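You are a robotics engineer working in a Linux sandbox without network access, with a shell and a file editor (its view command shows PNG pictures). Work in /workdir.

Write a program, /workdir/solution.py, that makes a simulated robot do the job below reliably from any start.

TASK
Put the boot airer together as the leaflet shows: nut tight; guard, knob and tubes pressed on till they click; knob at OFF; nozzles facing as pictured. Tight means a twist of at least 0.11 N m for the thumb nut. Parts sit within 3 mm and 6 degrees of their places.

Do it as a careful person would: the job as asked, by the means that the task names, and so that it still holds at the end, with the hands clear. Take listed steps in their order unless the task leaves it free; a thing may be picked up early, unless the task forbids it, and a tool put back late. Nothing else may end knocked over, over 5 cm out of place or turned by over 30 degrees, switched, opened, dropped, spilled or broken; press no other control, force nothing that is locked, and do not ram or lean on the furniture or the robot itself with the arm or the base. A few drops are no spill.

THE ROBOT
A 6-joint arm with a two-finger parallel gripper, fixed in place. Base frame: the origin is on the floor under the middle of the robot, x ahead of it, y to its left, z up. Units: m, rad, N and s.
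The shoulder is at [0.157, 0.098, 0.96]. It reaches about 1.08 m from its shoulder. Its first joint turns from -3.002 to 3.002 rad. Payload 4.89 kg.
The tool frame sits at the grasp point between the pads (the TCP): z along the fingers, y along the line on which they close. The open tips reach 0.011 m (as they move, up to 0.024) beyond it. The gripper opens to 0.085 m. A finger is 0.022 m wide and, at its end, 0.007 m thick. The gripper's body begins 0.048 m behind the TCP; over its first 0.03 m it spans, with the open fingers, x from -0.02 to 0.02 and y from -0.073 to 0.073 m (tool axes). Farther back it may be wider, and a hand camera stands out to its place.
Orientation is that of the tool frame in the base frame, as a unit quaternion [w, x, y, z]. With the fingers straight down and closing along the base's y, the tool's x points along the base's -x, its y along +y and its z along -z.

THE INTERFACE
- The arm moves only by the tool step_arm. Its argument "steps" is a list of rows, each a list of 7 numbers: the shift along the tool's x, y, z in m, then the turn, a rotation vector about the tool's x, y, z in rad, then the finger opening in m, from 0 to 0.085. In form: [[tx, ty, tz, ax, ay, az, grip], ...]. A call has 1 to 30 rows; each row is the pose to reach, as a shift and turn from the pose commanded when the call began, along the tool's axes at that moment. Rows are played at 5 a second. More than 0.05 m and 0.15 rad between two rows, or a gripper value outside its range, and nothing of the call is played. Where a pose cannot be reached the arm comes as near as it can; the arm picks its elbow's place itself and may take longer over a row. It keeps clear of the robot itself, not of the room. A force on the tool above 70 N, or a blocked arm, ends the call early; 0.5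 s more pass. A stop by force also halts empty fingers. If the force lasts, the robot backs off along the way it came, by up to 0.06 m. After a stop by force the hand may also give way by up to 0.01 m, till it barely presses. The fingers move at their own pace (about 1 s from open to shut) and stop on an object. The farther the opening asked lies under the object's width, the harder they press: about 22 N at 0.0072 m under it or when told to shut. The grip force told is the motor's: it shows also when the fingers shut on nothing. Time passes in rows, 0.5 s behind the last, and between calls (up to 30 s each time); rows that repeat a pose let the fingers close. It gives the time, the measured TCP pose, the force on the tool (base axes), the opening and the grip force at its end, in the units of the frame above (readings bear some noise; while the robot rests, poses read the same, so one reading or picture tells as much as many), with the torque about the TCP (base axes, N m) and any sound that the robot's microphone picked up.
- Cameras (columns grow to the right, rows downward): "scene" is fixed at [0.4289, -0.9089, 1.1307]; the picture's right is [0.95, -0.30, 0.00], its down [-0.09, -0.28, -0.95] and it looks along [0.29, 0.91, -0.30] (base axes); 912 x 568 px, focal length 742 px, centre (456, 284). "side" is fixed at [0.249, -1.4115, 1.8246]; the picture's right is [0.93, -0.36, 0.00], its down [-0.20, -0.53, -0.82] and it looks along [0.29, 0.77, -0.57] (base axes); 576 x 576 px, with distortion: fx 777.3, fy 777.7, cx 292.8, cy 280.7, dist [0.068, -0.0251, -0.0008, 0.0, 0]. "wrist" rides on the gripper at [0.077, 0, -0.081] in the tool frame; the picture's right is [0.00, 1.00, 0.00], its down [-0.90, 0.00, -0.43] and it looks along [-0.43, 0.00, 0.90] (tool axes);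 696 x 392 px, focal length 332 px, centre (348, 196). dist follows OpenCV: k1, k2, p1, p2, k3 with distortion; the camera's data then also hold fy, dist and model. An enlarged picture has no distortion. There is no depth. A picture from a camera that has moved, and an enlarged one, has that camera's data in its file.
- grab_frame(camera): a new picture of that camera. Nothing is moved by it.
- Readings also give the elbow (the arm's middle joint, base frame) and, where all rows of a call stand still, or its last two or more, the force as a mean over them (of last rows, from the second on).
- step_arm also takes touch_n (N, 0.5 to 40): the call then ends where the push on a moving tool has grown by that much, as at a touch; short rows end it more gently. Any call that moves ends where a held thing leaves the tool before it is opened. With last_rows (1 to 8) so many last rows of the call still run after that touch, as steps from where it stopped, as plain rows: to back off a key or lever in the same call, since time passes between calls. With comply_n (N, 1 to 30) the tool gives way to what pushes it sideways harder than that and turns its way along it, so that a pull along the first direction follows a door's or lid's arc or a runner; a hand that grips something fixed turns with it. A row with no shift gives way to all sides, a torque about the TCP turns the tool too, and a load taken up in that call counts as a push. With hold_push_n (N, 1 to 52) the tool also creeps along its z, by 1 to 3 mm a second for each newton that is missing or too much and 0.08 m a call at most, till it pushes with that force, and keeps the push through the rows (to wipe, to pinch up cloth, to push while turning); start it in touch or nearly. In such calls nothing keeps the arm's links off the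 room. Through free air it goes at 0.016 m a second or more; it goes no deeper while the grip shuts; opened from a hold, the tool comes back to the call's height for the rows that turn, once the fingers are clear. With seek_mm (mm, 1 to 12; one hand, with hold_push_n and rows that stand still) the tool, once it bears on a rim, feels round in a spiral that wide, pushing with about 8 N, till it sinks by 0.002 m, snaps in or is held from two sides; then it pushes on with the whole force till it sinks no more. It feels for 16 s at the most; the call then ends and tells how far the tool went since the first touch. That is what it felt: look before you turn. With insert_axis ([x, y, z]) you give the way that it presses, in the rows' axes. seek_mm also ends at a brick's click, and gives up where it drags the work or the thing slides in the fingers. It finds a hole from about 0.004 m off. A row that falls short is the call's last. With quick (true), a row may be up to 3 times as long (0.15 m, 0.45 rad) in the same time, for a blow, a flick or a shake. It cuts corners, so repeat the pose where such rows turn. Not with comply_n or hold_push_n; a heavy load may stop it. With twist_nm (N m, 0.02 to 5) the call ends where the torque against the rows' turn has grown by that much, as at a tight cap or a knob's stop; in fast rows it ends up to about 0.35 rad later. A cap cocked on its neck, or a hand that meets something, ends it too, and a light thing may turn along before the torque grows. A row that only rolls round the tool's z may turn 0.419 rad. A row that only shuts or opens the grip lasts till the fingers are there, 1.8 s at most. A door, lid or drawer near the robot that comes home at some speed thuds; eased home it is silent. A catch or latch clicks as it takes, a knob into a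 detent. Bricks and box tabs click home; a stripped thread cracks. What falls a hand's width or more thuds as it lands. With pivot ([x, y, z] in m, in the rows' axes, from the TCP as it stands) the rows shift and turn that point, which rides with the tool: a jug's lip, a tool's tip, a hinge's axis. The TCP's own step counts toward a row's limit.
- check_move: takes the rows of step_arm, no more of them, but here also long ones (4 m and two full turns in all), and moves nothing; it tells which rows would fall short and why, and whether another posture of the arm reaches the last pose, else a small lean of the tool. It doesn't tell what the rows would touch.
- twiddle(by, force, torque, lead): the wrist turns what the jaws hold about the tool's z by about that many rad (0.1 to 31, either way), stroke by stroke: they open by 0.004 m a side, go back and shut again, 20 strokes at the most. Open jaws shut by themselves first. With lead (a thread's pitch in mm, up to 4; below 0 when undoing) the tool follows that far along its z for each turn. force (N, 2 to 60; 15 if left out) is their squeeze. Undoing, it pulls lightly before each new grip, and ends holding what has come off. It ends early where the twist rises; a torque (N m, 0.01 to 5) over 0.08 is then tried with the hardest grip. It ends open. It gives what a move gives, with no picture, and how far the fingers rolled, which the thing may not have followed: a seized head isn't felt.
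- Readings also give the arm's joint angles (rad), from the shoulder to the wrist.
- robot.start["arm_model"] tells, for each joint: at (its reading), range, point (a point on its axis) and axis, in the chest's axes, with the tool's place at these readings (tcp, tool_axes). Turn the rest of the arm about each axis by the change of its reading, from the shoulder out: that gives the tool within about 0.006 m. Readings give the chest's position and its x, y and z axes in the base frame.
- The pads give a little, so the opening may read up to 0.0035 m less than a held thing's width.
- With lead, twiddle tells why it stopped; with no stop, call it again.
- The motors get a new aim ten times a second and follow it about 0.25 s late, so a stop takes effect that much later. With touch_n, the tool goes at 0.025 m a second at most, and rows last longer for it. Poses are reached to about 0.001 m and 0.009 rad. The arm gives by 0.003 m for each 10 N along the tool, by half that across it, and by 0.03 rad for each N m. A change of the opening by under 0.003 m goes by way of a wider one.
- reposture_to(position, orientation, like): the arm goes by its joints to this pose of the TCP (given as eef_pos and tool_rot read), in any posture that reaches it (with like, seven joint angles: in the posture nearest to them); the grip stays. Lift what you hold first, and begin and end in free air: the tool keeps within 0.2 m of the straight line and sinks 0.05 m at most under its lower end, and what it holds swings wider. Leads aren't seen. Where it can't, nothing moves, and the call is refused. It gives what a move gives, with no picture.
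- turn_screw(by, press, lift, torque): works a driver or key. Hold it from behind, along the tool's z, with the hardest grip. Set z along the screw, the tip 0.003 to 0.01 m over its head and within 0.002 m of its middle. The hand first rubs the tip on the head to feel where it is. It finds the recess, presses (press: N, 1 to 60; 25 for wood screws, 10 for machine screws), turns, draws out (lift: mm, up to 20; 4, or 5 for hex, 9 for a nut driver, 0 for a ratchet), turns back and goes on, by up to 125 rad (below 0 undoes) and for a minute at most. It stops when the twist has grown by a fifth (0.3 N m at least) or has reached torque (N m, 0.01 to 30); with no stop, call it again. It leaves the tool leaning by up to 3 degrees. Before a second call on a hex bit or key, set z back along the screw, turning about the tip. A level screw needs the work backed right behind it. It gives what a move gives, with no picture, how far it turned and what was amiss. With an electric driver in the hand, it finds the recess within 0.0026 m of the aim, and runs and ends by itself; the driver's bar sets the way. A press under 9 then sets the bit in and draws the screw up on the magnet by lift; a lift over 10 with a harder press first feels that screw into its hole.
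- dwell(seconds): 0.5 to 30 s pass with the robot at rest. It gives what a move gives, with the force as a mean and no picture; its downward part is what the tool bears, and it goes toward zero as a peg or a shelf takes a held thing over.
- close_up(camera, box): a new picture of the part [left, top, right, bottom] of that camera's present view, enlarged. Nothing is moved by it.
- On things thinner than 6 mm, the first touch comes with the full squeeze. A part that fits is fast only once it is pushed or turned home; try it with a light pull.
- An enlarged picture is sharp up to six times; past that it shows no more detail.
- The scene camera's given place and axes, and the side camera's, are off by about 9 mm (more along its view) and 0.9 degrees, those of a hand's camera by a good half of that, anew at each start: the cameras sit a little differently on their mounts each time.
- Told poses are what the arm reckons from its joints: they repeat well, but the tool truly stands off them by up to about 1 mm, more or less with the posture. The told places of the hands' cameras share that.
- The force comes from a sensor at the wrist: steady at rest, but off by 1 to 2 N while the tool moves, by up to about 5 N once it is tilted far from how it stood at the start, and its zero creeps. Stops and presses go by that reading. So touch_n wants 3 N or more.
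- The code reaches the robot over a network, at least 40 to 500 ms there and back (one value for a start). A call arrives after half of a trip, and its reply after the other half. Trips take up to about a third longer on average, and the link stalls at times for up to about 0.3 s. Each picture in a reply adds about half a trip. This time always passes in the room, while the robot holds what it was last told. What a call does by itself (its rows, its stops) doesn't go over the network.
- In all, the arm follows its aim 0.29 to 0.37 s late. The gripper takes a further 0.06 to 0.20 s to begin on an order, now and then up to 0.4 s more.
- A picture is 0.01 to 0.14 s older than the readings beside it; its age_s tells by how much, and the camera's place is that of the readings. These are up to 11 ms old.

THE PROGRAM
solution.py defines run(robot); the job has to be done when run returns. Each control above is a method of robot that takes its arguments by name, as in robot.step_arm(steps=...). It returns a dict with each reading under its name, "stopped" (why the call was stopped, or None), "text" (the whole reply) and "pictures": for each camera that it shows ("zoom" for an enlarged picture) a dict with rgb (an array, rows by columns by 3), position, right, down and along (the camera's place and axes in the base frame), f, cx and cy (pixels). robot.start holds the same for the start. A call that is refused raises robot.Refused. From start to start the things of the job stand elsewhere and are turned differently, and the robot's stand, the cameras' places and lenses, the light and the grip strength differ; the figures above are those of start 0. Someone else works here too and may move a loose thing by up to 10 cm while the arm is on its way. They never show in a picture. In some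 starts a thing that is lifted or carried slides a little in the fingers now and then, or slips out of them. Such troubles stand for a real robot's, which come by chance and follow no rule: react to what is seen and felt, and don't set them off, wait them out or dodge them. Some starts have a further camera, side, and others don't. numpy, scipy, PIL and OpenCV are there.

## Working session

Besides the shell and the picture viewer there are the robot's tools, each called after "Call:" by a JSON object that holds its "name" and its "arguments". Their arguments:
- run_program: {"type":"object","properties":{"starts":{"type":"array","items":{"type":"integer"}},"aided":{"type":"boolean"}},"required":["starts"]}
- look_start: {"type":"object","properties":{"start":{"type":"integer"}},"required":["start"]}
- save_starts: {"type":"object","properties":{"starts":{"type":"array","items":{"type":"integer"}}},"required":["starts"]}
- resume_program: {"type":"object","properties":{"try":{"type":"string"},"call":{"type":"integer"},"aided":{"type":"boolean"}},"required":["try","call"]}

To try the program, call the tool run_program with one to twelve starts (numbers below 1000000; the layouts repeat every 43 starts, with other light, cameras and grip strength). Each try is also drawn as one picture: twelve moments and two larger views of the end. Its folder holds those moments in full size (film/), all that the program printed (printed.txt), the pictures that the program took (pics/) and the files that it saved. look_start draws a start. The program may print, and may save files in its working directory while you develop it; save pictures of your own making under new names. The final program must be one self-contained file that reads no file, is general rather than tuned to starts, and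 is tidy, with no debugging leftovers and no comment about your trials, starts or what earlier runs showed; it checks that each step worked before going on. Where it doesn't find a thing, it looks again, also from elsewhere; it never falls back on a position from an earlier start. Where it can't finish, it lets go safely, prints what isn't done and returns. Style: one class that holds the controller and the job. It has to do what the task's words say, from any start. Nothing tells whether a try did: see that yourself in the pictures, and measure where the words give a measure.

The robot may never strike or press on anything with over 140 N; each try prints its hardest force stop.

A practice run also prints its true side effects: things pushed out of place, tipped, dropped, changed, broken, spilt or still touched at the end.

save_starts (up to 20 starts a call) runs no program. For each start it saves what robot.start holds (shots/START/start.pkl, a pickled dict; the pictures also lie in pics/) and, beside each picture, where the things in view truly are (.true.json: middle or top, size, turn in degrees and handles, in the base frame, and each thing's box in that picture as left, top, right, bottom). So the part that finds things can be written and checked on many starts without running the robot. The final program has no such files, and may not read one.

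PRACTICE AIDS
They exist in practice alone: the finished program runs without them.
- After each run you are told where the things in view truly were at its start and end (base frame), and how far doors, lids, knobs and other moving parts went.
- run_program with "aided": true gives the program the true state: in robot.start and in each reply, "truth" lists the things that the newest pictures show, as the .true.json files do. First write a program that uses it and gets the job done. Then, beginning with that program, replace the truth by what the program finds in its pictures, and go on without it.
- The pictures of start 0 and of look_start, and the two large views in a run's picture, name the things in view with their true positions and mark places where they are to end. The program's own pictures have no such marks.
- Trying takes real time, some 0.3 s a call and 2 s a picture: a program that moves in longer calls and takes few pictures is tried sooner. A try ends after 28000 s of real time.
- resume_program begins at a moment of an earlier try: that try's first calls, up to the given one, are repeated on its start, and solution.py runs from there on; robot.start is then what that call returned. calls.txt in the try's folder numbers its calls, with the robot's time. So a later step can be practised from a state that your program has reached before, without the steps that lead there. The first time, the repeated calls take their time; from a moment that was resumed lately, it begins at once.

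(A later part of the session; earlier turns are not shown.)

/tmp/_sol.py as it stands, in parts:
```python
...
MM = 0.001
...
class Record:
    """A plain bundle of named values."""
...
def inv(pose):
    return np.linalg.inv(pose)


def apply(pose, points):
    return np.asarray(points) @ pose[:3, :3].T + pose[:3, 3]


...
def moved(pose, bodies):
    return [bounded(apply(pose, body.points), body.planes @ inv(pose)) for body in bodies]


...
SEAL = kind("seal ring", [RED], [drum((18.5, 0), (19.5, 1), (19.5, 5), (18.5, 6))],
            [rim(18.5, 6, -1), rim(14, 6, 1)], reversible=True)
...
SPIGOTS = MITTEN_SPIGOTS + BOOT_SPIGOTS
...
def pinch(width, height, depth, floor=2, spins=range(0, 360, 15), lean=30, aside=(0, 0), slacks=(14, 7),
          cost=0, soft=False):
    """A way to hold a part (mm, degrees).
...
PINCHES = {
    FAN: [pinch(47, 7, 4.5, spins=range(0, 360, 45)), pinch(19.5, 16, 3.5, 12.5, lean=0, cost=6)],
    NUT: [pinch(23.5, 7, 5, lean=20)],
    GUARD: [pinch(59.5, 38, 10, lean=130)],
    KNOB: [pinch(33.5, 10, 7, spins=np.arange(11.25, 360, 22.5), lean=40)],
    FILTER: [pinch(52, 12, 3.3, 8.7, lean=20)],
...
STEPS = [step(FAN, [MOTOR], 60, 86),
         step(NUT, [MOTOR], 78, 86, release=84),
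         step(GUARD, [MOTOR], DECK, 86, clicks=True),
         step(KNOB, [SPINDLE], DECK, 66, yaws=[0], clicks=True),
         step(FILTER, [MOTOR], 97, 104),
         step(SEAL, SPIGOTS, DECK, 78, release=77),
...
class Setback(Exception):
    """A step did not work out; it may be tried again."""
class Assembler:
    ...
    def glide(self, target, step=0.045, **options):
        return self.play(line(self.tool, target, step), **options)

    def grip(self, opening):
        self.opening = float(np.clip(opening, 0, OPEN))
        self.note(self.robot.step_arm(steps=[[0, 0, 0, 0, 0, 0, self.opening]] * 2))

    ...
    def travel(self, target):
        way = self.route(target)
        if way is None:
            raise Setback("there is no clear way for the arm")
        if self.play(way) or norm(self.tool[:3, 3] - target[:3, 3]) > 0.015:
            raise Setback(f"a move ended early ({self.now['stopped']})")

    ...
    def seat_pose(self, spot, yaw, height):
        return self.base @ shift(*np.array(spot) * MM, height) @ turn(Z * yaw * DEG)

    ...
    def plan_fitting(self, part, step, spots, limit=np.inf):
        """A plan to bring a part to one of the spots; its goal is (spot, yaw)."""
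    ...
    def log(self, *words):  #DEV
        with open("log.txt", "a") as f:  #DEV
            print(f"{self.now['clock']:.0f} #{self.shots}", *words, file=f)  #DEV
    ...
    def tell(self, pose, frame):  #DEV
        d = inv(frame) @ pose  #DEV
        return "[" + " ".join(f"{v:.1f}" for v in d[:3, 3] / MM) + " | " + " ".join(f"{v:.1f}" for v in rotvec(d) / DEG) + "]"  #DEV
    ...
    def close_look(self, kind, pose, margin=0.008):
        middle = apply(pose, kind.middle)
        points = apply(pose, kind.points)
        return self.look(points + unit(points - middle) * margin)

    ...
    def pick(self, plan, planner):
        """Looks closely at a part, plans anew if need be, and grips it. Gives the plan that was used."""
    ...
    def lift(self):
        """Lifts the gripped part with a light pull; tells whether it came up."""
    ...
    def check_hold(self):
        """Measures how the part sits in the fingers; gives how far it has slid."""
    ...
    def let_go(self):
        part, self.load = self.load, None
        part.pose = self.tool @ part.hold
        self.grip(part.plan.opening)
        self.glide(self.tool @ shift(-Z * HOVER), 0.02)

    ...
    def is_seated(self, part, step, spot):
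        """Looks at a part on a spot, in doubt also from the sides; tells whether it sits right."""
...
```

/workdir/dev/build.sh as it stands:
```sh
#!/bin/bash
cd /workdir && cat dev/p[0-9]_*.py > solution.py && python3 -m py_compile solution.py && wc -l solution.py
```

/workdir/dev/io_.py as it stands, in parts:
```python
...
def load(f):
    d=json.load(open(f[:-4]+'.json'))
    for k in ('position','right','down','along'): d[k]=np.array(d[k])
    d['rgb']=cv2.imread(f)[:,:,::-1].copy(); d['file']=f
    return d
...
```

View /tmp/m2.png

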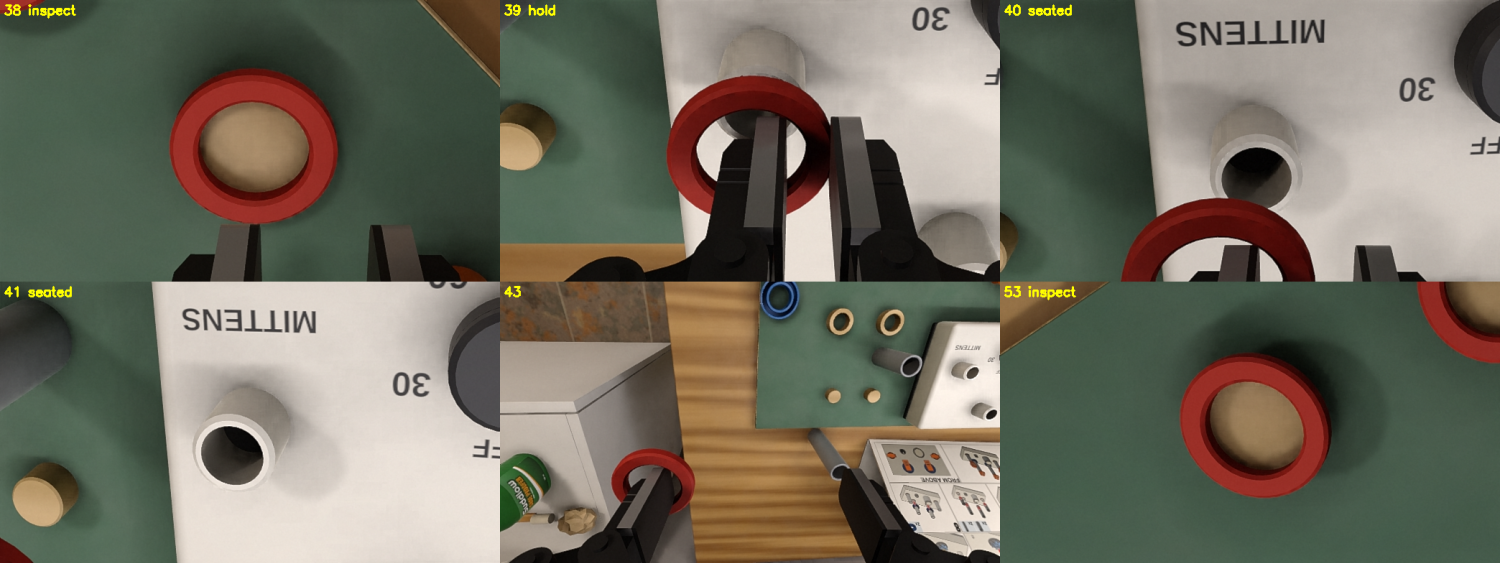

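View /tmp/m14.png

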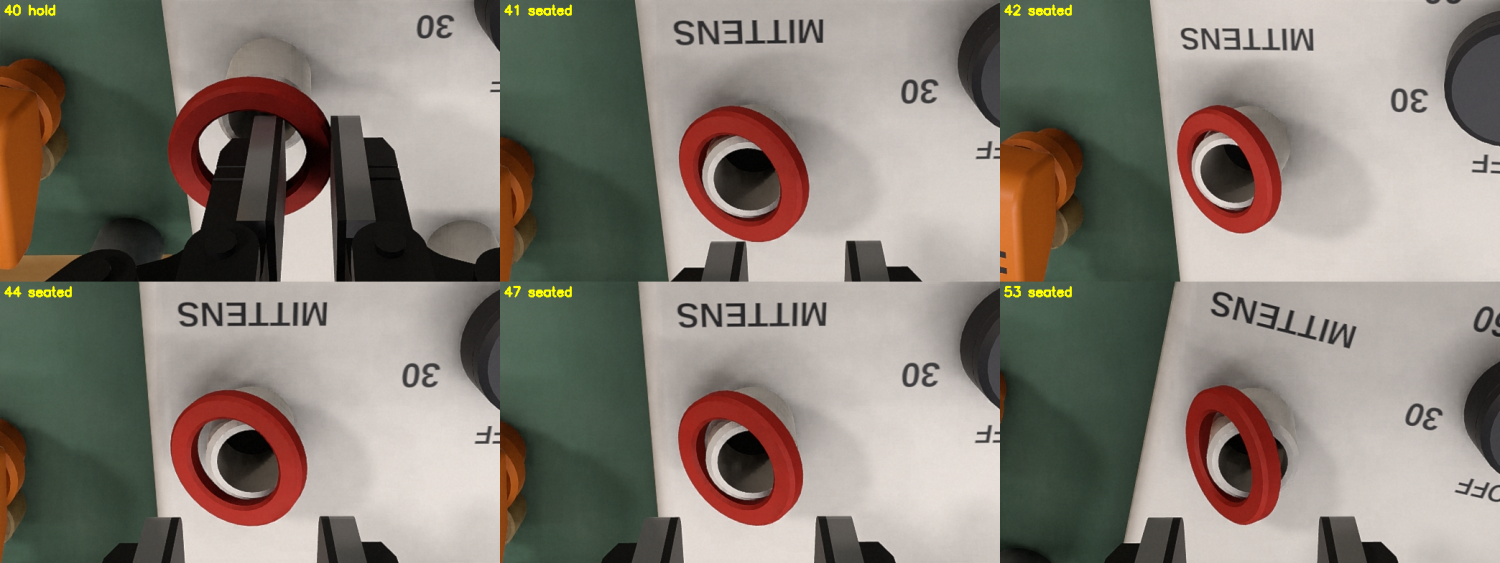

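```bash
cd /workdir; cat > dev/seals.py <<'E'
import sys,re
for run in sys.argv[1:]:
    L=open(f'/workdir/runs/{run}/log.txt').read().split('\n'); on=False; row=None; print('==',run)
    for l in L:
        if ' plan ' in l: on='plan seal' in l
        if not on: continue
        w=l.split()
        if '  grip' in l:
            if row: print(row)
            row=w[1]+' g'+re.search(r'\[(.*?)\|',l).group(1)+' '.join(l.split(']')[1].split()[:2]); seen=0
        elif row and '  hold' in l and row.count(' h')<2: row+=' h'+w[3]+re.search(r'\[(.*?)\]',l).group(0)
        elif row and '  lower' in l: row+=' L'+re.search(r'\[(.*?)\|',l).group(1).split()[2]
        elif row and '  seated' in l and not seen: row+=' S'+w[3]+re.search(r'\[(.*?)\]',l).group(0); seen=1
        elif 'SETBACK' in l or 'left the' in l:
            if row: row+=' !'+' '.join(w[-4:]); print(row); row=None
    if row: print(row)
E
python3 dev/seals.py 012_start17 013_start{0,1,2,5,6,7,8,9,10,13,14,18} | cut -c1-200
```

```text
== 012_start17
#44 g0.1 0.5 0.5 0.0115 34.8 h0.8[-0.3 0.3 -0.2 | 1.6 1.0 0.0] L76.6 S0.92[0.3 -0.5 -0.5 | -0.1 0.0 0.0]
#48 g-0.5 -0.4 0.6 0.0115 32.7 h0.8[0.1 0.8 -0.4 | 2.6 0.3 0.0] L76.7 S0.95[-0.2 -0.3 -0.8 | -0.1 0.1 0.0]
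#52 g-0.1 -0.3 0.3 0.0115 32.4 h0.78[0.3 1.2 -0.4 | 3.5 -0.7 0.0] L76.7 S0.86[0.2 0.7 -0.8 | -0.0 0.1 -0.0]
#56 g0.2 -0.2 -0.2 0.0115 31.8 h0.8[0.5 0.8 0.5 | 2.2 -0.5 0.0] L75.7 S0.9[0.1 0.1 -0.7 | -0.1 -0.0 -0.0]
== 013_start0
#53 g-0.1 -0.2 0.1 0.012 17.0 h0.83[0.0 0.8 0.0 | 2.9 0.5 0.0] L76.5 S0.92[-0.2 0.4 -0.2 | 0.0 0.1 -0.0]
#57 g0.2 0.1 0.1 0.012 15.2 h0.83[0.1 -0.4 -0.4 | 0.8 -0.0 0.0] L76.6 S0.87[-0.3 -0.3 16.9 | -2.7 22.2 0.0]
#64 g-0.2 0.4 0.3 0.012 14.5 h0.81[-0.5 0.3 -0.4 | 2.0 2.1 -0.0] L77.0 S0.91[-0.5 -0.4 -0.4 | -0.1 0.1 0.0]
#68 g0.5 0.2 0.3 0.012 14.3 h0.8[-0.0 0.1 -1.0 | 0.7 -0.2 0.0] L77.1 S0.94[0.2 0.4 -0.4 | -0.0 0.1 -0.0]
== 013_start1
#44 g-0.3 -0.3 -0.2 0.0112 22.8 h0.81[0.8 0.7 0.4 | 1.7 -0.3 0.0] L76.5 S0.11[-0.0 -0.3 -5.9 | 0.5 0.5 -0.0] !not on its seat
#84 g0.2 0.9 0.2 0.0112 22.3 h0.8[-0.6 0.1 1.2 | 0.9 3.6 -0.0] L76.1 S0.12[-0.2 -0.1 -6.4 | 0.6 0.7 -0.1] !not on its seat
#136 g-0.5 0.2 -0.8 0.0119 18.1 h0.74[7.0 1.1 -5.2 | 1.4 -10.3 -0.0] h0.71[0.3 0.1 0.8 | 0.7 -2.0 0.0] L83.6 L83.7 L84.0 L83.6 L83.1 L83.6 L82.9 L83.4 L83.8 L83.3 L84.2 L84.1 L83.3 L83.7 L83.5 L83.3 L
#168 g-0.3 0.6 -0.5 0.0115 22.9 h0.73[6.4 2.4 -5.1 | 3.6 -9.0 0.1] h0.71[0.1 -0.2 0.3 | 0.7 -1.8 -0.0] L84.0 L83.8 L83.8 L83.6 L83.5 L83.5 L83.4 L83.5 L84.1 L83.2 L84.4 L84.1 L83.3 L83.9 L83.2 L83.6 L
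#224 g0.1 0.2 -0.3 0.0119 21.9 h0.81[0.7 0.3 0.2 | 2.4 -0.5 0.0] L77.0 S0.81[-0.6 -1.5 17.5 | -22.1 12.2 0.1]
#231 g0.6 0.4 -0.1 0.0115 23.3 h0.8[0.6 0.1 -0.2 | 0.6 -0.3 -0.0] L76.9 S0.95[0.2 0.2 17.0 | -19.0 -15.7 0.9]
#238 g-0.2 0.1 -0.2 0.0112 22.5 h0.79[0.9 -0.1 0.6 | -0.3 -1.5 0.0] L75.9 S0.13[0.5 -0.4 -5.7 | 0.6 0.5 0.0] !not on its seat
#278 g-0.1 0.3 -2.7 0.0007 1.8 !seal ring was missed
#291 g-0.1 0.8 -0.3 0.032 1.4
== 013_start2
#38 g0.4 -0.4 -0.4 0.0112 40.8 h0.82[0.6 1.9 1.1 | 5.3 -0.9 0.0] L76.0 S0.12[-0.1 0.4 -3.8 | -0.1 -0.4 -0.0] !not on its seat
#78 g-0.7 -0.4 -0.7 0.0112 40.8 h0.82[-0.0 0.5 0.9 | 1.4 0.5 0.0] L75.3 S0.13[0.2 0.0 -3.7 | -1.6 -0.2 0.0] !not on its seat
#140 g-0.8 0.5 -0.1 0.0116 31.5 h0.81[0.2 -0.3 0.8 | 0.2 0.2 0.0] L75.5 S0.91[-0.5 0.1 -0.7 | 0.0 0.0 0.0] !take the seal ring
#155 g-0.2 -0.3 -0.3 0.0112 28.2 h0.83[0.2 -0.1 0.7 | 0.4 -0.5 0.0] L75.5 S0.12[-0.4 0.6 23.2 | -8.5 6.0 -0.6] !not on its seat
#219 g-0.6 -0.2 0.3 0.0116 40.9 h0.85[-0.2 -0.1 0.2 | 0.9 0.7 0.0] L76.0 S0.96[-0.3 -0.5 -0.7 | 0.0 -0.1 -0.0] !ring was not found
#233 g-0.1 0.1 -0.3 0.0112 34.4 h0.81[0.2 0.1 0.8 | 1.1 -0.2 -0.0] L75.3 S0.09[0.1 0.3 -3.4 | 0.4 0.1 -0.0] !not on its seat
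== 013_start5
#39 g0.1 0.5 0.1 0.0111 24.0 h0.81[-0.0 0.4 0.8 | 0.8 -0.0 0.0] L75.3 S0.9[0.0 -0.3 17.8 | 20.7 4.9 1.0] !not on its seat
#70 g-0.1 0.1 -0.1 0.0115 28.6 h0.74[0.0 0.4 0.5 | 1.2 -0.6 0.0] L85.4 h0.72[0.2 -0.3 -0.0 | -0.1 0.0 0.0] L82.9 L82.1 L82.7 L82.6 L83.1 L83.4 L81.6 L83.9 L84.2 L80.5 L81.3 L83.0 L82.9 L83.5 L84.6 L82
#114 g-0.1 0.1 -0.3 0.0115 26.8 h0.81[0.3 0.8 0.8 | 2.2 -0.5 -0.0] L75.8 S0.89[0.0 0.3 -0.9 | -0.0 -0.0 -0.0]
#118 g-0.4 0.0 0.0 0.0111 27.5 h0.79[-0.6 0.8 0.7 | 1.1 0.7 0.0] L75.9 S1.0[0.4 -0.2 17.4 | 18.1 -7.5 0.3] !ring was not found
== 013_start6
#51 g0.2 0.2 0.1 0.0115 26.9 h0.78[0.4 0.5 -0.0 | 2.4 -0.3 -0.0] L76.1 S0.91[-0.7 0.6 -1.7 | -0.1 -0.5 0.0]
#55 g-0.2 0.5 -0.2 0.0115 29.5 h0.78[0.2 -0.0 0.6 | 1.0 -0.5 0.0] L75.6 S0.94[0.8 0.4 -1.4 | 0.1 -0.8 0.0]
#59 g-0.5 0.1 0.0 0.0115 30.7 h0.75[0.1 0.6 1.0 | 2.7 0.2 -0.0] !None [-0.1, -0.2, 0.1]
#66 g-0.5 0.3 0.5 0.0115 27.4 h0.75[0.1 0.2 0.6 | 1.8 0.3 0.0] L75.4 S0.91[0.0 -0.5 -1.5 | -0.2 -0.3 0.0]
== 013_start7
#42 g0.1 0.2 0.2 0.0112 22.3 h0.8[0.7 0.3 0.1 | 0.9 -0.3 0.0] L75.8 S0.93[0.1 -0.0 17.5 | 18.4 3.1 1.0]
#49 g0.0 -0.7 0.6 0.0115 27.4 h0.84[0.3 0.9 -0.7 | 3.1 0.0 0.0] L76.7 S0.97[-0.7 -0.9 -0.5 | -0.1 0.2 0.0]
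#53 g0.1 -0.1 -0.9 0.0115 25.0 h0.78[1.2 0.1 0.6 | 1.0 -1.2 0.0] L75.3 S0.91[0.3 0.3 -0.3 | 0.1 -0.0 -0.0]
#57 g-0.7 0.0 -0.4 0.0115 36.3 h0.8[0.1 0.4 0.7 | 1.4 2.4 -0.0] L75.7 S0.9[-0.4 -0.6 16.4 | -9.3 15.2 -0.6]
== 013_start8
#56 g-0.9 -0.4 -0.2 0.0121 17.1 h0.8[0.1 0.1 0.8 | 0.6 0.4 -0.0] L75.5 S0.88[0.6 0.2 -1.3 | 0.4 -0.9 0.0]
#60 g-0.2 -0.0 0.1 0.0121 17.0 h0.78[0.4 0.3 0.3 | 1.2 -0.9 0.0] L75.9 S0.9[0.2 -0.8 -1.4 | -0.2 -0.3 0.0]
#64 g-0.2 0.1 -0.2 0.0121 16.8 h0.77[0.1 0.3 1.0 | 0.9 -0.2 -0.0] L75.2 S0.85[-0.6 0.0 -1.4 | 0.1 -0.4 0.0]
#68 g0.4 -0.3 -0.4 0.0117 17.1 !thud [2.2, -2.9, 0.0]
== 013_start9
#40 g-0.6 -0.6 -0.4 0.0115 23.3 h0.79[-0.3 0.4 0.7 | 2.2 2.1 -0.0] L76.3 S0.8[0.1 -0.7 15.3 | -19.2 0.3 0.1]
#47 g-0.5 0.1 -0.3 0.0115 24.0 h0.79[0.4 0.1 0.7 | 1.0 -0.8 0.0] L75.8 S0.92[0.4 -0.4 -1.2 | -0.1 -0.3 0.0]
#51 g-0.2 0.2 -0.2 0.0115 24.4 h0.77[0.7 0.4 1.0 | 1.6 -0.2 -0.0] L75.4 S0.84[-0.2 0.5 -1.3 | -0.0 -0.2 -0.0]
#55 g-0.2 -0.3 -0.1 0.0115 23.2 h0.78[-0.0 0.5 0.9 | 2.4 -0.2 0.0] L75.5 S0.85[-0.5 -0.8 -1.2 | -0.1 -0.2 0.0]
== 013_start10
#38 g-0.0 -0.5 0.1 0.0115 22.8 h0.82[0.2 0.0 -0.0 | 1.5 0.7 -0.0] L75.8 S0.86[-0.4 0.4 16.0 | 10.7 16.1 -0.1]
#45 g-0.1 0.3 0.4 0.0115 23.1 h0.82[0.3 -0.2 -0.2 | 0.7 0.1 0.0] L76.0 S0.95[-0.4 0.5 -0.8 | -0.1 -0.2 0.0]
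#49 g-0.0 -0.0 0.4 0.0115 26.0 h0.81[1.0 -0.1 0.4 | 0.9 -0.7 0.0] L75.9 S0.82[-0.5 0.1 16.3 | 4.7 20.6 0.5]
#56 g-0.3 -0.6 0.1 0.0115 25.6 h0.77[0.8 0.1 0.7 | 2.6 -0.6 0.0] L75.5 S0.89[-0.9 -0.3 -1.1 | 0.1 -0.2 0.0]
== 013_start13
#39 g0.2 -0.0 -0.2 0.012 15.4 h0.84[-0.1 0.6 0.9 | 3.3 -0.0 -0.0] L76.4 S0.92[1.1 -0.0 -0.7 | 0.0 -0.1 0.0]
#43 g-0.2 -0.3 -0.1 0.012 15.5 h0.83[-0.2 0.7 0.3 | 2.6 0.1 0.0] L76.9 S0.94[-0.3 0.8 -0.6 | 0.0 0.1 -0.0]
#47 g0.1 -0.4 -0.3 0.012 15.6 h0.83[0.1 0.4 1.2 | 3.1 -0.0 0.0] L75.8 S0.9[0.2 0.9 -1.0 | 0.0 -0.0 -0.0]
#51 g-0.4 0.2 0.6 0.012 15.6 h0.83[0.1 0.0 -0.6 | 1.7 -0.1 0.0] L77.4 S0.93[0.4 0.5 -0.8 | -0.1 0.1 -0.0]
== 013_start14
#39 g-0.5 -0.1 -0.1 0.0112 19.0 h0.86[-0.4 0.2 -0.4 | 0.9 1.0 0.0] L76.4 S0.91[0.2 -0.4 17.8 | 26.8 8.0 1.0] !not on its seat
#67 g0.1 -0.2 0.3 0.0116 15.5 h0.76[-0.1 0.3 0.1 | 1.3 -0.2 0.0] L87.4 h0.72[-0.0 -0.2 0.0 | -0.2 0.2 0.0] L86.6 L84.2 L86.0 L85.0 L84.7 L85.7 L82.0 L83.8 L82.3 L76.0 S0.72[-0.5 0.1 25.1 | -22.9 -16.5
#98 g-0.1 -0.1 -0.6 0.0312 1.6
#100 g-0.1 -0.1 0.2 0.012 16.2 h0.73[0.3 0.7 0.2 | 3.6 0.2 -0.0] !None [-0.9, 0.1, -0.3]
#119 g-0.2 0.3 -0.1 0.0112 18.1 !None [0.0, -0.6, -1.2]
#131 g0.3 -0.0 0.1 0.0116 15.5 h0.64[-0.0 0.4 -0.3 | 0.8 0.5 -0.0] L87.1 h0.68[-0.1 -0.2 0.1 | -0.1 -0.1 -0.0] L86.7 L87.0 L86.2 L86.3 L86.1 L86.1 L86.2 L85.7 L85.4 L85.9 L84.9 L84.3 L84.1 L84.2 L84.5
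#162 g0.4 -1.6 -1.2 0.0328 4.5 !at the seal ring
#176 g0.4 0.6 -2.0 0.0 14.9 !seal ring was missed
#188 g-0.3 0.6 -0.2 0.0116 15.0 h0.71[-1.2 2.7 0.3 | 7.2 3.9 0.0] L83.2 h0.66[-2.6 2.1 0.0 | 5.5 5.6 0.5] L83.9 L83.4 L83.7 L83.9 L83.8 L83.3 L83.8 L82.8 L83.1 L83.2 L82.7 L83.0 L82.3 L81.1 L84.1 L82.
#231 g-0.6 -1.1 -0.8 0.0316 0.5
#233 g0.1 -0.0 -0.9 0.0116 15.4 h0.75[0.5 -0.2 0.7 | 0.2 -0.3 -0.0] !None [-0.2, 0.2, 0.6]
== 013_start18
#40 g0.2 0.3 0.0 0.0122 19.4 h0.82[0.4 0.2 0.8 | 1.1 -0.2 -0.0] L75.6 S0.88[0.2 0.3 -1.4 | -0.1 -0.2 -0.0]
#44 g0.1 -0.2 -0.3 0.0122 17.8 h0.8[-0.2 0.8 1.2 | 2.9 -0.0 0.0] L75.4 S0.99[1.1 -0.0 14.3 | 4.2 -14.3 0.3]
#51 g-0.4 0.2 -0.4 0.0122 16.5 h0.81[0.6 0.2 0.9 | 1.0 -0.7 0.0] L75.4 S0.86[0.2 0.6 -1.2 | 0.1 -0.4 -0.0]
#55 g-0.2 0.6 -0.1 0.0122 17.6 h0.79[-0.4 0.3 0.8 | 1.7 1.3 0.0] L76.1 S0.87[0.7 -0.1 -1.3 | -0.2 -0.4 0.0]
```

```bash
cd /workdir; ls runs/009_start5 runs/009_start5/pics | head -60; head -c 3000 runs/009_start5/printed.txt; cat dev/mont.py
```

```text
runs/009_start5:
calls.txt
film
film.png
pics
printed.txt
solution.py

runs/009_start5/pics:
000_scene.json
000_scene.png
000_side.json
000_side.png
000_wrist.json
000_wrist.png
005_zoom.json
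005_zoom.png
007_zoom.json
007_zoom.png
009_zoom.json
009_zoom.png
012_zoom.json
012_zoom.png
018_zoom.json
018_zoom.png
029_zoom.json
029_zoom.png
047_zoom.json
047_zoom.png
055_zoom.json
055_zoom.png
067_zoom.json
067_zoom.png
077_zoom.json
077_zoom.png
g 7.2 [-212.  -234.8   30.3] [-0.2  0.   0.9] -0.01 0.0363 0.0 ['mean force: [-0.31, 0.3, 0.7]']
g 9.3 [-211.7 -234.8   30.8] [ 2.  -0.2  1.5] -0.02 0.0313 2.2 ['mean force: [1.11, 0.0, 1.31]']
g 11.7 [-211.1 -234.9   31.7] [0.1 1.3 4.7] -0.01 0.0292 6.6 ['mean force: [0.63, 0.08, 1.55]']
up 13.6 [-212.1 -234.6  151.5] [-0.1  0.3 -0.4] -0.01 0.03 1.7 []
over 19.8 [ 49.9 -61.6 105.8] [0.  0.1 1.1] -0.01 0.03 1.8 []
STOP stopped in row 9: the force on the tool changed by as much as was asked; the commanded pose now lies on the row's line, as far along as the tool got
down4 22.4 [ 50.  -62.6  93.8] [-0.4  0.3 -0.1] -0.01 0.03 1.9 ["stopped in row 9: the force on the tool changed by as much as was asked; the commanded pose now lies on the row's line, as far along as the tool got"]
at 31.8 [-161.8 -333.   118.4] [0.4 0.5 0.7] -0.01 0.0468 0.1 []
grip 33.8 [-161.8 -333.1  118.6] [0.4 0.2 1.1] 0.0 0.0323 30.3 ['mean force: [0.47, 0.27, 0.99]']
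over 41.0 [ 50.4 -62.3 202.5] [-0.1  1.2  3. ] 0.0 0.0319 30.3 []
STOP stopped in row 3: the force on the tool changed by as much as was asked; the commanded pose now lies on the row's line, as far along as the tool got
down5 42.4 [ 50.5 -62.3 202.3] [-0.1 -0.5  1.2] -0.02 0.0319 30.3 ["stopped in row 3: the force on the tool changed by as much as was asked; the commanded pose now lies on the row's line, as far along as the tool got"]
STOP stopped in row 5: the force on the tool changed by as much as was asked; the commanded pose now lies on the row's line, as far along as the tool got
down10 44.2 [ 50.9 -62.4 202.2] [ 0.4 -0.4  1.4] -0.01 0.0319 30.1 ["stopped in row 5: the force on the tool changed by as much as was asked; the commanded pose now lies on the row's line, as far along as the tool got"]
pull 46.3 [ 50.9 -62.4 206.4] [-0.1  0.1  0.4] -0.01 0.0319 30.0 []
at 55.1 [ -80.2 -423.2   21.4] [-0.3 -0.5  0.8] 0.0 0.0733 0.1 []
grip 57.5 [ -80.2 -423.2   21.7] [ 0.  -0.3  1.2] -0.01 0.0567 18.8 ['mean force: [-0.08, -0.28, 1.18]']
over 65.4 [ 49.5 -62.  211.4] [ 0.1 -0.1  0.6] -0.02 0.0567 19.3 []
down5 73.4 [ 49.8 -62.1 151. ] [-0.1 -0.4  0.2] 0.02 0.0567 19.2 []
rel 75.9 [ 49.8 -62.1 151.1] [ 0.2 -0.3  0.3] 0.01 0.0668 0.0 ['mean force: [0.07, -0.37, 0.15]']
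at 84.6 [-130.1 -239.2   74.4] [-0.1 -0.3  0.2] -0.01 0.0319 0.2 []
grip 86.9 [-130.1 -239.2   74.6] [-0.3 -0.4  0.4] 0.0 0.0181 29.2 ['mean force: [-0.31, -0.47, 0.55]']
over 93.8 [ 50.1 -62.1 264.5] [-0.3  0.7  0.2] 0.0 0.0181 28.9 []
down5 98.0 [ 49.3 -61.6 234.7] [0.  0.2 1. ] -0.01 0.0181 28.3 []
down10 100.1 [ 49.6 -61.6 224.9] [0.  0.1 0.1] -0.01 0.0181 29.0 []
import sys
from PIL import Image, ImageDraw
# mont.py out cols scale files...
out,cols,sc=sys.argv[1],int(sys.argv[2]),float(sys.argv[3]); fs=sys.argv[4:]
ims=[Image.open(f).convert('RGB') for f in fs]
ims=[i.resize((int(i.width*sc),int(i.height*sc)),Image.LANCZOS) for i in ims]
w=max(i.width for i in ims);h=max(i.height for i in ims)
W=Image.new('RGB',(w*cols,h*((len(ims)+cols-1)//cols)))
d=ImageDraw.Draw(W)
for j,im in enumerate(ims):
    W.paste(im,((j%cols)*w,(j//cols)*h)); d.text(((j%cols)*w+3,(j//cols)*h+3),fs[j].split('/')[-1][:-4],fill=(255,255,0))
W.save(out)
```

```bash
cd /workdir; python3 dev/mont.py /tmp/m.png 3 0.7 runs/009_start5/pics/0{05,07,09,12,18,29}_zoom.png; cat runs/009_start5/solution.py | tail -45 | head -24
```

```text
            r=s.upd(s.r.step_arm(steps=[[float(x) for x in a] for a in rows],**kw))
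            s.cp=s.cp+s.cR@(d*m/n); s.cR=s.cR@Rot.from_rotvec(w*m/n).as_matrix()
            if r['stopped']:
                print('STOP',r['stopped']); s.sync(); return r
            if m==n: return r
    def look_from(s,target,dist,R):
        cam=np.array([0.077,0,-0.081]); al=np.array([-0.43,0,0.903])
        return s.go(np.array(target)-R@(cam+al*dist),R)
    def zoom(s,P,rad,cam='wrist'):
        if cam=='wrist':
            c=s.r.start['pictures']['wrist'] if 'wrist' in s.r.start['pictures'] else None
            pos=s.p+s.R@np.array([0.077,0,-0.081]); A=s.R@np.array([[0,1,0],[-0.903,0,-0.43],[-0.43,0,0.903]]).T; f,cx,cy=332.4,348,196
        else:
            c=s.cams[cam]; pos=c['position']; A=np.array([c['right'],c['down'],c['along']]).T; f,cx,cy=c['f'],c['cx'],c['cy']
        v=A.T@(np.array(P)-pos); u=f*v[0]/v[2]+cx; w=f*v[1]/v[2]+cy; h=f*rad/v[2]
        return s.r.close_up(camera=cam,box=[int(max(0,u-h)),int(max(0,w-h)),int(min(2*cx,u+h)),int(min(2*cy,w+h))])
def tip(w): return 0.011+np.sqrt(.0567**2-(w/2-.0054)**2)-.0429
def run(robot):
    a=Arm(robot); a.cams=robot.start['pictures']
    off=np.array([-.0007,.0015,-.0017])
    TT=robot.start['truth']
    T={t['name']:np.array(t['centre'])+off for t in TT}
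    B=T['heater base'].copy(); B[2]=0.7483
    def say(tag):
```

View /tmp/m.png

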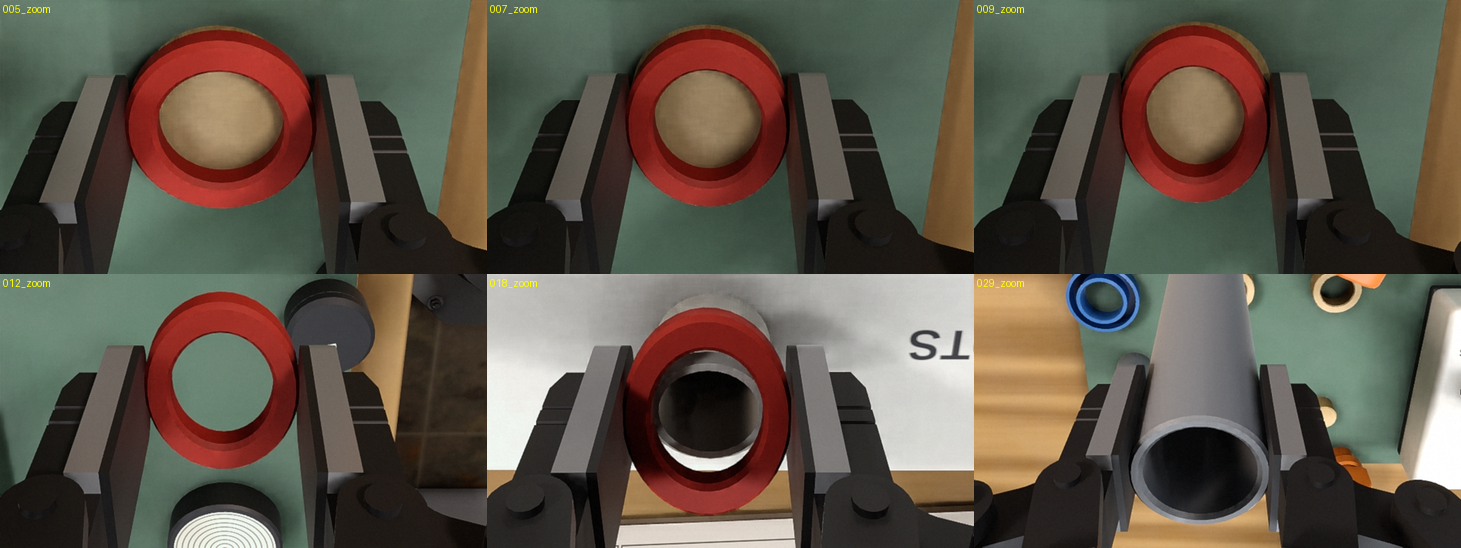

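```bash
cd /workdir; export OMP_NUM_THREADS=1; mkdir -p dev/v2 && cp dev/p[0-9]_*.py dev/v2/
cat > dev/hook.py <<'E'
def hook(self):
    step=[s for s in STEPS if s.kind is SEAL][0]
    PINCHES[SEAL][:]=[pinch(39,3,3,-20,lean=90,soft=True)]
    style=PINCHES[SEAL][0]
    for n,(part,spot) in enumerate(zip([p for p in self.parts if p.kind is SEAL],SPIGOTS)):
      try:
        def planner():
            style.soft=False
            p=self.plan_fitting(part,step,[spot]); style.soft=True
            return p
        plan=self.pick(planner(),planner); spot,yaw=plan.goal
        self.lift()
        over=lambda h: self.seat_pose(spot,yaw,h*MM)@inv(part.hold)
        self.travel(over(92))
        press=np.eye(4); ac=part.hold[1,:3]; press[:3,:3]-=(1-self.width/0.039)*np.outer(ac,ac)
        part.kind=Record(**{**vars(SEAL),'bodies':moved(press,SEAL.bodies),'marks':np.c_[apply(press,SEAL.marks[:,:3]),SEAL.marks[:,3:]]})
        self.check_hold(); part.kind=SEAL
        h=[78.3,79.3,78.3,80.5][n]
        self.glide(over(h+2)); self.glide(over(h))
        self.log("  lower", 0, 0, self.tell(self.tool @ self.load.hold, self.base), self.width)
        self.close_look(SEAL,self.tool@part.hold,0.016)
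        if n!=2:
            self.grip(0.040)
        else: self.grip(0.05)
        self.close_look(SEAL,self.tool@part.hold,0.016)
        self.let_go()
        if self.is_seated(part,step,spot): part.seat=spot
      except Setback as e:
        self.log("SETBACK",e); self.load=None
    raise Setback("hook end")
E
bash dev/build.sh
```

```text
1493 solution.py
```

Call:
{"name": "run_program", "arguments": {"starts": [1,2,5,8,14,3]}}

```text
start 1: the program ran to its end; ended at 189 s after 117 calls; force stops 0; side effects: none; picture: runs/014_start1/film.png
truly, at the start (base frame, m): heater base middle [0.624, 0.045, 0.793], turned -89.0 degrees; fan wheel middle [0.42, 0.214, 0.759], turned 102.0 degrees; air filter middle [0.43, -0.067, 0.758], turned -84.0 degrees; seal ring middle [0.407, 0.351, 0.761], turned -89.0 degrees; boot nozzle middle [0.572, 0.489, 0.779], turned 73.0 degrees; drip collar middle [0.62, 0.321, 0.758], turned 125.0 degrees; seal ring middle [0.417, -0.269, 0.761], turned -89.0 degrees; boot nozzle middle [0.396, -0.14, 0.779], turned 86.0 degrees; drip collar middle [0.497, -0.17, 0.758], turned 121.0 degrees; seal ring middle [0.408, 0.276, 0.761], turned -89.0 degrees; mitten nozzle middle [0.589, 0.238, 0.789], turned -174.0 degrees; seal ring middle [0.416, -0.194, 0.761], turned -89.0 degrees; mitten nozzle middle [0.552, -0.343, 0.789], turned -44.0 degrees; thumb nut middle [0.609, 0.418, 0.755], turned -68.0 degrees; fan guard middle [0.378, 0.028, 0.775], turned 67.0 degrees; timer knob middle [0.355, -0.066, 0.755], turned -144.0 degrees
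truly, at the end (base frame, m): heater base middle [0.624, 0.045, 0.793], turned -89.0 degrees; fan wheel middle [0.42, 0.214, 0.759], turned 102.0 degrees; air filter middle [0.43, -0.067, 0.758], turned -84.0 degrees; seal ring middle [0.609, -0.081, 0.826], turned 163.0 degrees; boot nozzle middle [0.572, 0.489, 0.779], turned 73.0 degrees; drip collar middle [0.62, 0.321, 0.758], turned 125.0 degrees; seal ring middle [0.602, 0.172, 0.807], turned -89.0 degrees; boot nozzle middle [0.396, -0.14, 0.779], turned 86.0 degrees; drip collar middle [0.497, -0.17, 0.758], turned 121.0 degrees; seal ring middle [0.408, 0.276, 0.761], turned -90.0 degrees; mitten nozzle middle [0.589, 0.238, 0.789], turned -174.0 degrees; seal ring middle [0.416, -0.194, 0.761], turned -90.0 degrees; mitten nozzle middle [0.552, -0.343, 0.789], turned -44.0 degrees; thumb nut middle [0.609, 0.418, 0.755], turned -68.0 degrees; fan guard middle [0.378, 0.028, 0.775], turned 67.0 degrees; timer knob middle [0.355, -0.066, 0.755], turned -144.0 degrees
Stopped: hook end.
Not fitted: 1 fan wheel, 1 thumb nut, 1 fan guard, 1 timer knob, 1 air filter, 3 seal ring, 2 short tube, 2 long tube, 2 drip collar, 2 mitten nozzle, 2 boot nozzle.

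start 2: the program ran to its end; ended at 211 s after 109 calls; force stops 0; side effects: none; picture: runs/014_start2/film.png
truly, at the start (base frame, m): heater base middle [0.625, -0.015, 0.793], turned -90.0 degrees; fan wheel middle [0.591, 0.202, 0.759], turned 43.0 degrees; air filter middle [0.367, 0.034, 0.758], turned 23.0 degrees; seal ring middle [0.413, 0.295, 0.761], turned -90.0 degrees; boot nozzle middle [0.391, 0.419, 0.779], turned -175.0 degrees; drip collar middle [0.509, 0.465, 0.748], turned 164.0 degrees; seal ring middle [0.413, -0.325, 0.761], turned -90.0 degrees; boot nozzle middle [0.452, -0.085, 0.779], turned -86.0 degrees; drip collar middle [0.506, -0.436, 0.758], turned -45.0 degrees; seal ring middle [0.413, 0.22, 0.761], turned -90.0 degrees; mitten nozzle middle [0.799, 0.279, 0.755], turned 67.0 degrees; seal ring middle [0.413, -0.25, 0.761], turned -90.0 degrees; mitten nozzle middle [0.414, -0.176, 0.789], turned 109.0 degrees; thumb nut middle [0.583, 0.275, 0.755], turned 33.0 degrees; fan guard middle [0.457, 0.122, 0.775], turned -172.0 degrees; timer knob middle [0.375, -0.03, 0.759], turned 93.0 degrees
truly, at the end (base frame, m): heater base middle [0.625, -0.015, 0.793], turned -90.0 degrees; fan wheel middle [0.591, 0.202, 0.759], turned 43.0 degrees; air filter middle [0.367, 0.034, 0.758], turned 23.0 degrees; seal ring middle [0.605, -0.143, 0.807], turned -90.0 degrees; boot nozzle middle [0.391, 0.419, 0.779], turned -175.0 degrees; drip collar middle [0.509, 0.465, 0.748], turned 164.0 degrees; seal ring middle [0.605, 0.114, 0.807], turned -90.0 degrees; boot nozzle middle [0.452, -0.085, 0.779], turned -86.0 degrees; drip collar middle [0.506, -0.436, 0.758], turned -45.0 degrees; seal ring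 middle [0.675, 0.047, 0.807], turned -91.0 degrees; mitten nozzle middle [0.799, 0.279, 0.755], turned 67.0 degrees; seal ring middle [0.413, -0.25, 0.761], turned -90.0 degrees; mitten nozzle middle [0.414, -0.176, 0.789], turned 109.0 degrees; thumb nut middle [0.583, 0.275, 0.755], turned 33.0 degrees; fan guard middle [0.457, 0.122, 0.775], turned -172.0 degrees; timer knob middle [0.375, -0.03, 0.759], turned 93.0 degrees
Stopped: hook end.
Not fitted: 1 fan wheel, 1 thumb nut, 1 fan guard, 1 timer knob, 1 air filter, 1 seal ring, 2 short tube, 2 long tube, 2 drip collar, 2 mitten nozzle, 2 boot nozzle.

start 5: the program ran to its end; ended at 208 s after 117 calls; force stops 0; side effects: none; picture: runs/014_start5/film.png
truly, at the start (base frame, m): heater base middle [0.625, -0.015, 0.793], turned -90.0 degrees; fan wheel middle [0.628, 0.309, 0.759], turned 84.0 degrees; air filter middle [0.417, -0.08, 0.758], turned 163.0 degrees; seal ring middle [0.413, 0.295, 0.761], turned -90.0 degrees; boot nozzle middle [0.55, 0.191, 0.779], turned 111.0 degrees; drip collar middle [0.378, 0.406, 0.758], turned -12.0 degrees; seal ring middle [0.413, -0.325, 0.761], turned -90.0 degrees; boot nozzle middle [0.72, -0.239, 0.779], turned -8.0 degrees; drip collar middle [0.546, -0.438, 0.758], turned -13.0 degrees; seal ring middle [0.413, 0.22, 0.761], turned -90.0 degrees; mitten nozzle middle [0.719, 0.215, 0.789], turned -91.0 degrees; seal ring middle [0.413, -0.25, 0.761], turned -90.0 degrees; mitten nozzle middle [0.496, -0.254, 0.789], turned -113.0 degrees; thumb nut middle [0.49, 0.246, 0.755], turned 163.0 degrees; fan guard middle [0.48, 0.044, 0.775], turned -172.0 degrees; timer knob middle [0.375, -0.192, 0.759], turned 9.0 degrees
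truly, at the end (base frame, m): heater base middle [0.625, -0.015, 0.793], turned -90.0 degrees; fan wheel middle [0.628, 0.309, 0.759], turned 84.0 degrees; air filter middle [0.417, -0.08, 0.758], turned 163.0 degrees; seal ring middle [0.675, 0.048, 0.807], turned -90.0 degrees; boot nozzle middle [0.55, 0.191, 0.779], turned 111.0 degrees; drip collar middle [0.378, 0.406, 0.758], turned -12.0 degrees; seal ring middle [0.606, 0.112, 0.825], turned 168.0 degrees; boot nozzle middle [0.72, -0.239, 0.779], turned -8.0 degrees; drip collar middle [0.546, -0.438, 0.758], turned -13.0 degrees; seal ring middle [0.675, -0.077, 0.823], turned -151.0 degrees; mitten nozzle middle [0.719, 0.215, 0.789], turned -91.0 degrees; seal ring middle [0.605, -0.143, 0.823], turned -90.0 degrees; mitten nozzle middle [0.496, -0.254, 0.789], turned -113.0 degrees; thumb nut middle [0.49, 0.246, 0.755], turned 163.0 degrees; fan guard middle [0.48, 0.044, 0.775], turned -172.0 degrees; timer knob middle [0.375, -0.192, 0.759], turned 9.0 degrees
Stopped: hook end.
Not fitted: 1 fan wheel, 1 thumb nut, 1 fan guard, 1 timer knob, 1 air filter, 3 seal ring, 2 short tube, 2 long tube, 2 drip collar, 2 mitten nozzle, 2 boot nozzle.

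start 8: the program ran to its end; ended at 170 s after 109 calls; force stops 0; side effects: none; picture: runs/014_start8/film.png
truly, at the start (base frame, m): heater base middle [0.826, 0.195, 0.793], turned -91.0 degrees; fan wheel middle [0.681, 0.332, 0.759], turned -91.0 degrees; air filter middle [0.688, 0.201, 0.758], turned -66.0 degrees; seal ring middle [0.618, 0.508, 0.761], turned -91.0 degrees; boot nozzle middle [0.877, 0.589, 0.779], turned -105.0 degrees; drip collar middle [0.646, 0.684, 0.748], turned 47.0 degrees; seal ring middle [0.61, -0.112, 0.761], turned -91.0 degrees; boot nozzle middle [0.675, -0.002, 0.779], turned 170.0 degrees; drip collar middle [0.692, -0.194, 0.758], turned -177.0 degrees; seal ring middle [0.617, 0.433, 0.761], turned -91.0 degrees; mitten nozzle middle [0.811, 0.446, 0.789], turned -36.0 degrees; seal ring middle [0.611, -0.037, 0.761], turned -91.0 degrees; mitten nozzle middle [0.793, -0.226, 0.789], turned -19.0 degrees; thumb nut middle [0.605, 0.373, 0.755], turned 83.0 degrees; fan guard middle [0.57, 0.274, 0.775], turned -60.0 degrees; timer knob middle [0.912, -0.051, 0.759], turned 109.0 degrees
truly, at the end (base frame, m): heater base middle [0.826, 0.195, 0.793], turned -91.0 degrees; fan wheel middle [0.681, 0.332, 0.759], turned -91.0 degrees; air filter middle [0.688, 0.201, 0.758], turned -66.0 degrees; seal ring middle [0.802, 0.072, 0.824], turned -86.0 degrees; boot nozzle middle [0.877, 0.589, 0.779], turned -105.0 degrees; drip collar middle [0.646, 0.684, 0.748], turned 47.0 degrees; seal ring middle [0.808, 0.324, 0.807], turned -90.0 degrees; boot nozzle middle [0.675, -0.002, 0.779], turned 170.0 degrees; drip collar middle [0.692, -0.194, 0.758], turned -177.0 degrees; seal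 ring middle [0.875, 0.132, 0.807], turned -88.0 degrees; mitten nozzle middle [0.811, 0.446, 0.789], turned -36.0 degrees; seal ring middle [0.877, 0.257, 0.807], turned -91.0 degrees; mitten nozzle middle [0.793, -0.226, 0.789], turned -19.0 degrees; thumb nut middle [0.605, 0.373, 0.755], turned 83.0 degrees; fan guard middle [0.57, 0.274, 0.775], turned -60.0 degrees; timer knob middle [0.912, -0.051, 0.759], turned 109.0 degrees
Stopped: hook end.
Not fitted: 1 fan wheel, 1 thumb nut, 1 fan guard, 1 timer knob, 1 air filter, 1 seal ring, 2 short tube, 2 long tube, 2 drip collar, 2 mitten nozzle, 2 boot nozzle.

start 14: the program ran to its end; ended at 194 s after 105 calls; force stops 0; side effects: none; picture: runs/014_start14/film.png
truly, at the start (base frame, m): heater base middle [0.675, 0.085, 0.793], turned -90.0 degrees; fan wheel middle [0.528, 0.22, 0.759], turned -90.0 degrees; air filter middle [0.525, 0.03, 0.758], turned 100.0 degrees; seal ring middle [0.463, 0.395, 0.761], turned -90.0 degrees; boot nozzle middle [0.722, 0.416, 0.779], turned 4.0 degrees; drip collar middle [0.578, 0.519, 0.758], turned 81.0 degrees; seal ring middle [0.463, -0.225, 0.761], turned -90.0 degrees; boot nozzle middle [0.7, -0.148, 0.779], turned 81.0 degrees; drip collar middle [0.528, -0.372, 0.756], turned -104.0 degrees; seal ring middle [0.463, 0.32, 0.761], turned -90.0 degrees; mitten nozzle middle [0.495, 0.472, 0.789], turned 168.0 degrees; seal ring middle [0.463, -0.15, 0.761], turned -90.0 degrees; mitten nozzle middle [0.462, 0.042, 0.789], turned -87.0 degrees; thumb nut middle [0.532, -0.07, 0.755], turned 66.0 degrees; fan guard middle [0.458, 0.117, 0.775], turned 171.0 degrees; timer knob middle [0.548, -0.253, 0.759], turned -34.0 degrees
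truly, at the end (base frame, m): heater base middle [0.675, 0.085, 0.793], turned -90.0 degrees; fan wheel middle [0.528, 0.22, 0.759], turned -90.0 degrees; air filter middle [0.525, 0.03, 0.758], turned 100.0 degrees; seal ring middle [0.725, 0.147, 0.807], turned -90.0 degrees; boot nozzle middle [0.722, 0.416, 0.779], turned 4.0 degrees; drip collar middle [0.578, 0.519, 0.758], turned 81.0 degrees; seal ring middle [0.655, 0.213, 0.807], turned -90.0 degrees; boot nozzle middle [0.7, -0.148, 0.779], turned 81.0 degrees; drip collar middle [0.528, -0.372, 0.756], turned -104.0 degrees; seal ring middle [0.725, 0.023, 0.807], turned -90.0 degrees; mitten nozzle middle [0.495, 0.472, 0.789], turned 168.0 degrees; seal ring middle [0.655, -0.043, 0.807], turned -90.0 degrees; mitten nozzle middle [0.462, 0.042, 0.789], turned -87.0 degrees; thumb nut middle [0.532, -0.07, 0.755], turned 66.0 degrees; fan guard middle [0.458, 0.117, 0.775], turned 171.0 degrees; timer knob middle [0.548, -0.253, 0.759], turned -34.0 degrees
Stopped: hook end.
Not fitted: 1 fan wheel, 1 thumb nut, 1 fan guard, 1 timer knob, 1 air filter, 2 short tube, 2 long tube, 2 drip collar, 2 mitten nozzle, 2 boot nozzle.

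start 3: the program ran to its end; ended at 192 s after 109 calls; force stops 0; side effects: none; picture: runs/014_start3/film.png
truly, at the start (base frame, m): heater base middle [0.784, 0.144, 0.793], turned -90.0 degrees; fan wheel middle [0.585, 0.31, 0.759], turned -83.0 degrees; air filter middle [0.646, -0.036, 0.758], turned 41.0 degrees; seal ring middle [0.569, 0.452, 0.761], turned -90.0 degrees; boot nozzle middle [0.727, 0.512, 0.779], turned -22.0 degrees; drip collar middle [0.64, 0.62, 0.753], turned 37.0 degrees; seal ring middle [0.574, -0.168, 0.761], turned -90.0 degrees; boot nozzle middle [0.704, -0.301, 0.779], turned 9.0 degrees; drip collar middle [0.546, -0.252, 0.758], turned -69.0 degrees; seal ring middle [0.57, 0.377, 0.761], turned -90.0 degrees; mitten nozzle middle [0.755, 0.352, 0.789], turned -167.0 degrees; seal ring middle [0.573, -0.093, 0.761], turned -90.0 degrees; mitten nozzle middle [0.863, -0.22, 0.789], turned -18.0 degrees; thumb nut middle [0.541, 0.534, 0.755], turned 146.0 degrees; fan guard middle [0.556, 0.226, 0.775], turned 112.0 degrees; timer knob middle [0.535, 0.044, 0.759], turned -9.0 degrees
truly, at the end (base frame, m): heater base middle [0.784, 0.144, 0.793], turned -90.0 degrees; fan wheel middle [0.585, 0.31, 0.759], turned -83.0 degrees; air filter middle [0.646, -0.036, 0.758], turned 41.0 degrees; seal ring middle [0.833, 0.207, 0.807], turned -89.0 degrees; boot nozzle middle [0.727, 0.512, 0.779], turned -22.0 degrees; drip collar middle [0.64, 0.62, 0.753], turned 37.0 degrees; seal ring middle [0.763, 0.271, 0.807], turned -60.0 degrees; boot nozzle middle [0.704, -0.301, 0.779], turned 9.0 degrees; drip collar middle [0.546, -0.252, 0.758], turned -69.0 degrees; seal ring middle [0.834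, 0.082, 0.807], turned -90.0 degrees; mitten nozzle middle [0.755, 0.352, 0.789], turned -167.0 degrees; seal ring middle [0.764, 0.016, 0.822], turned -90.0 degrees; mitten nozzle middle [0.863, -0.22, 0.789], turned -18.0 degrees; thumb nut middle [0.541, 0.534, 0.755], turned 146.0 degrees; fan guard middle [0.556, 0.226, 0.775], turned 112.0 degrees; timer knob middle [0.535, 0.044, 0.759], turned -9.0 degrees
Stopped: hook end.
Not fitted: 1 fan wheel, 1 thumb nut, 1 fan guard, 1 timer knob, 1 air filter, 1 seal ring, 2 short tube, 2 long tube, 2 drip collar, 2 mitten nozzle, 2 boot nozzle.
```

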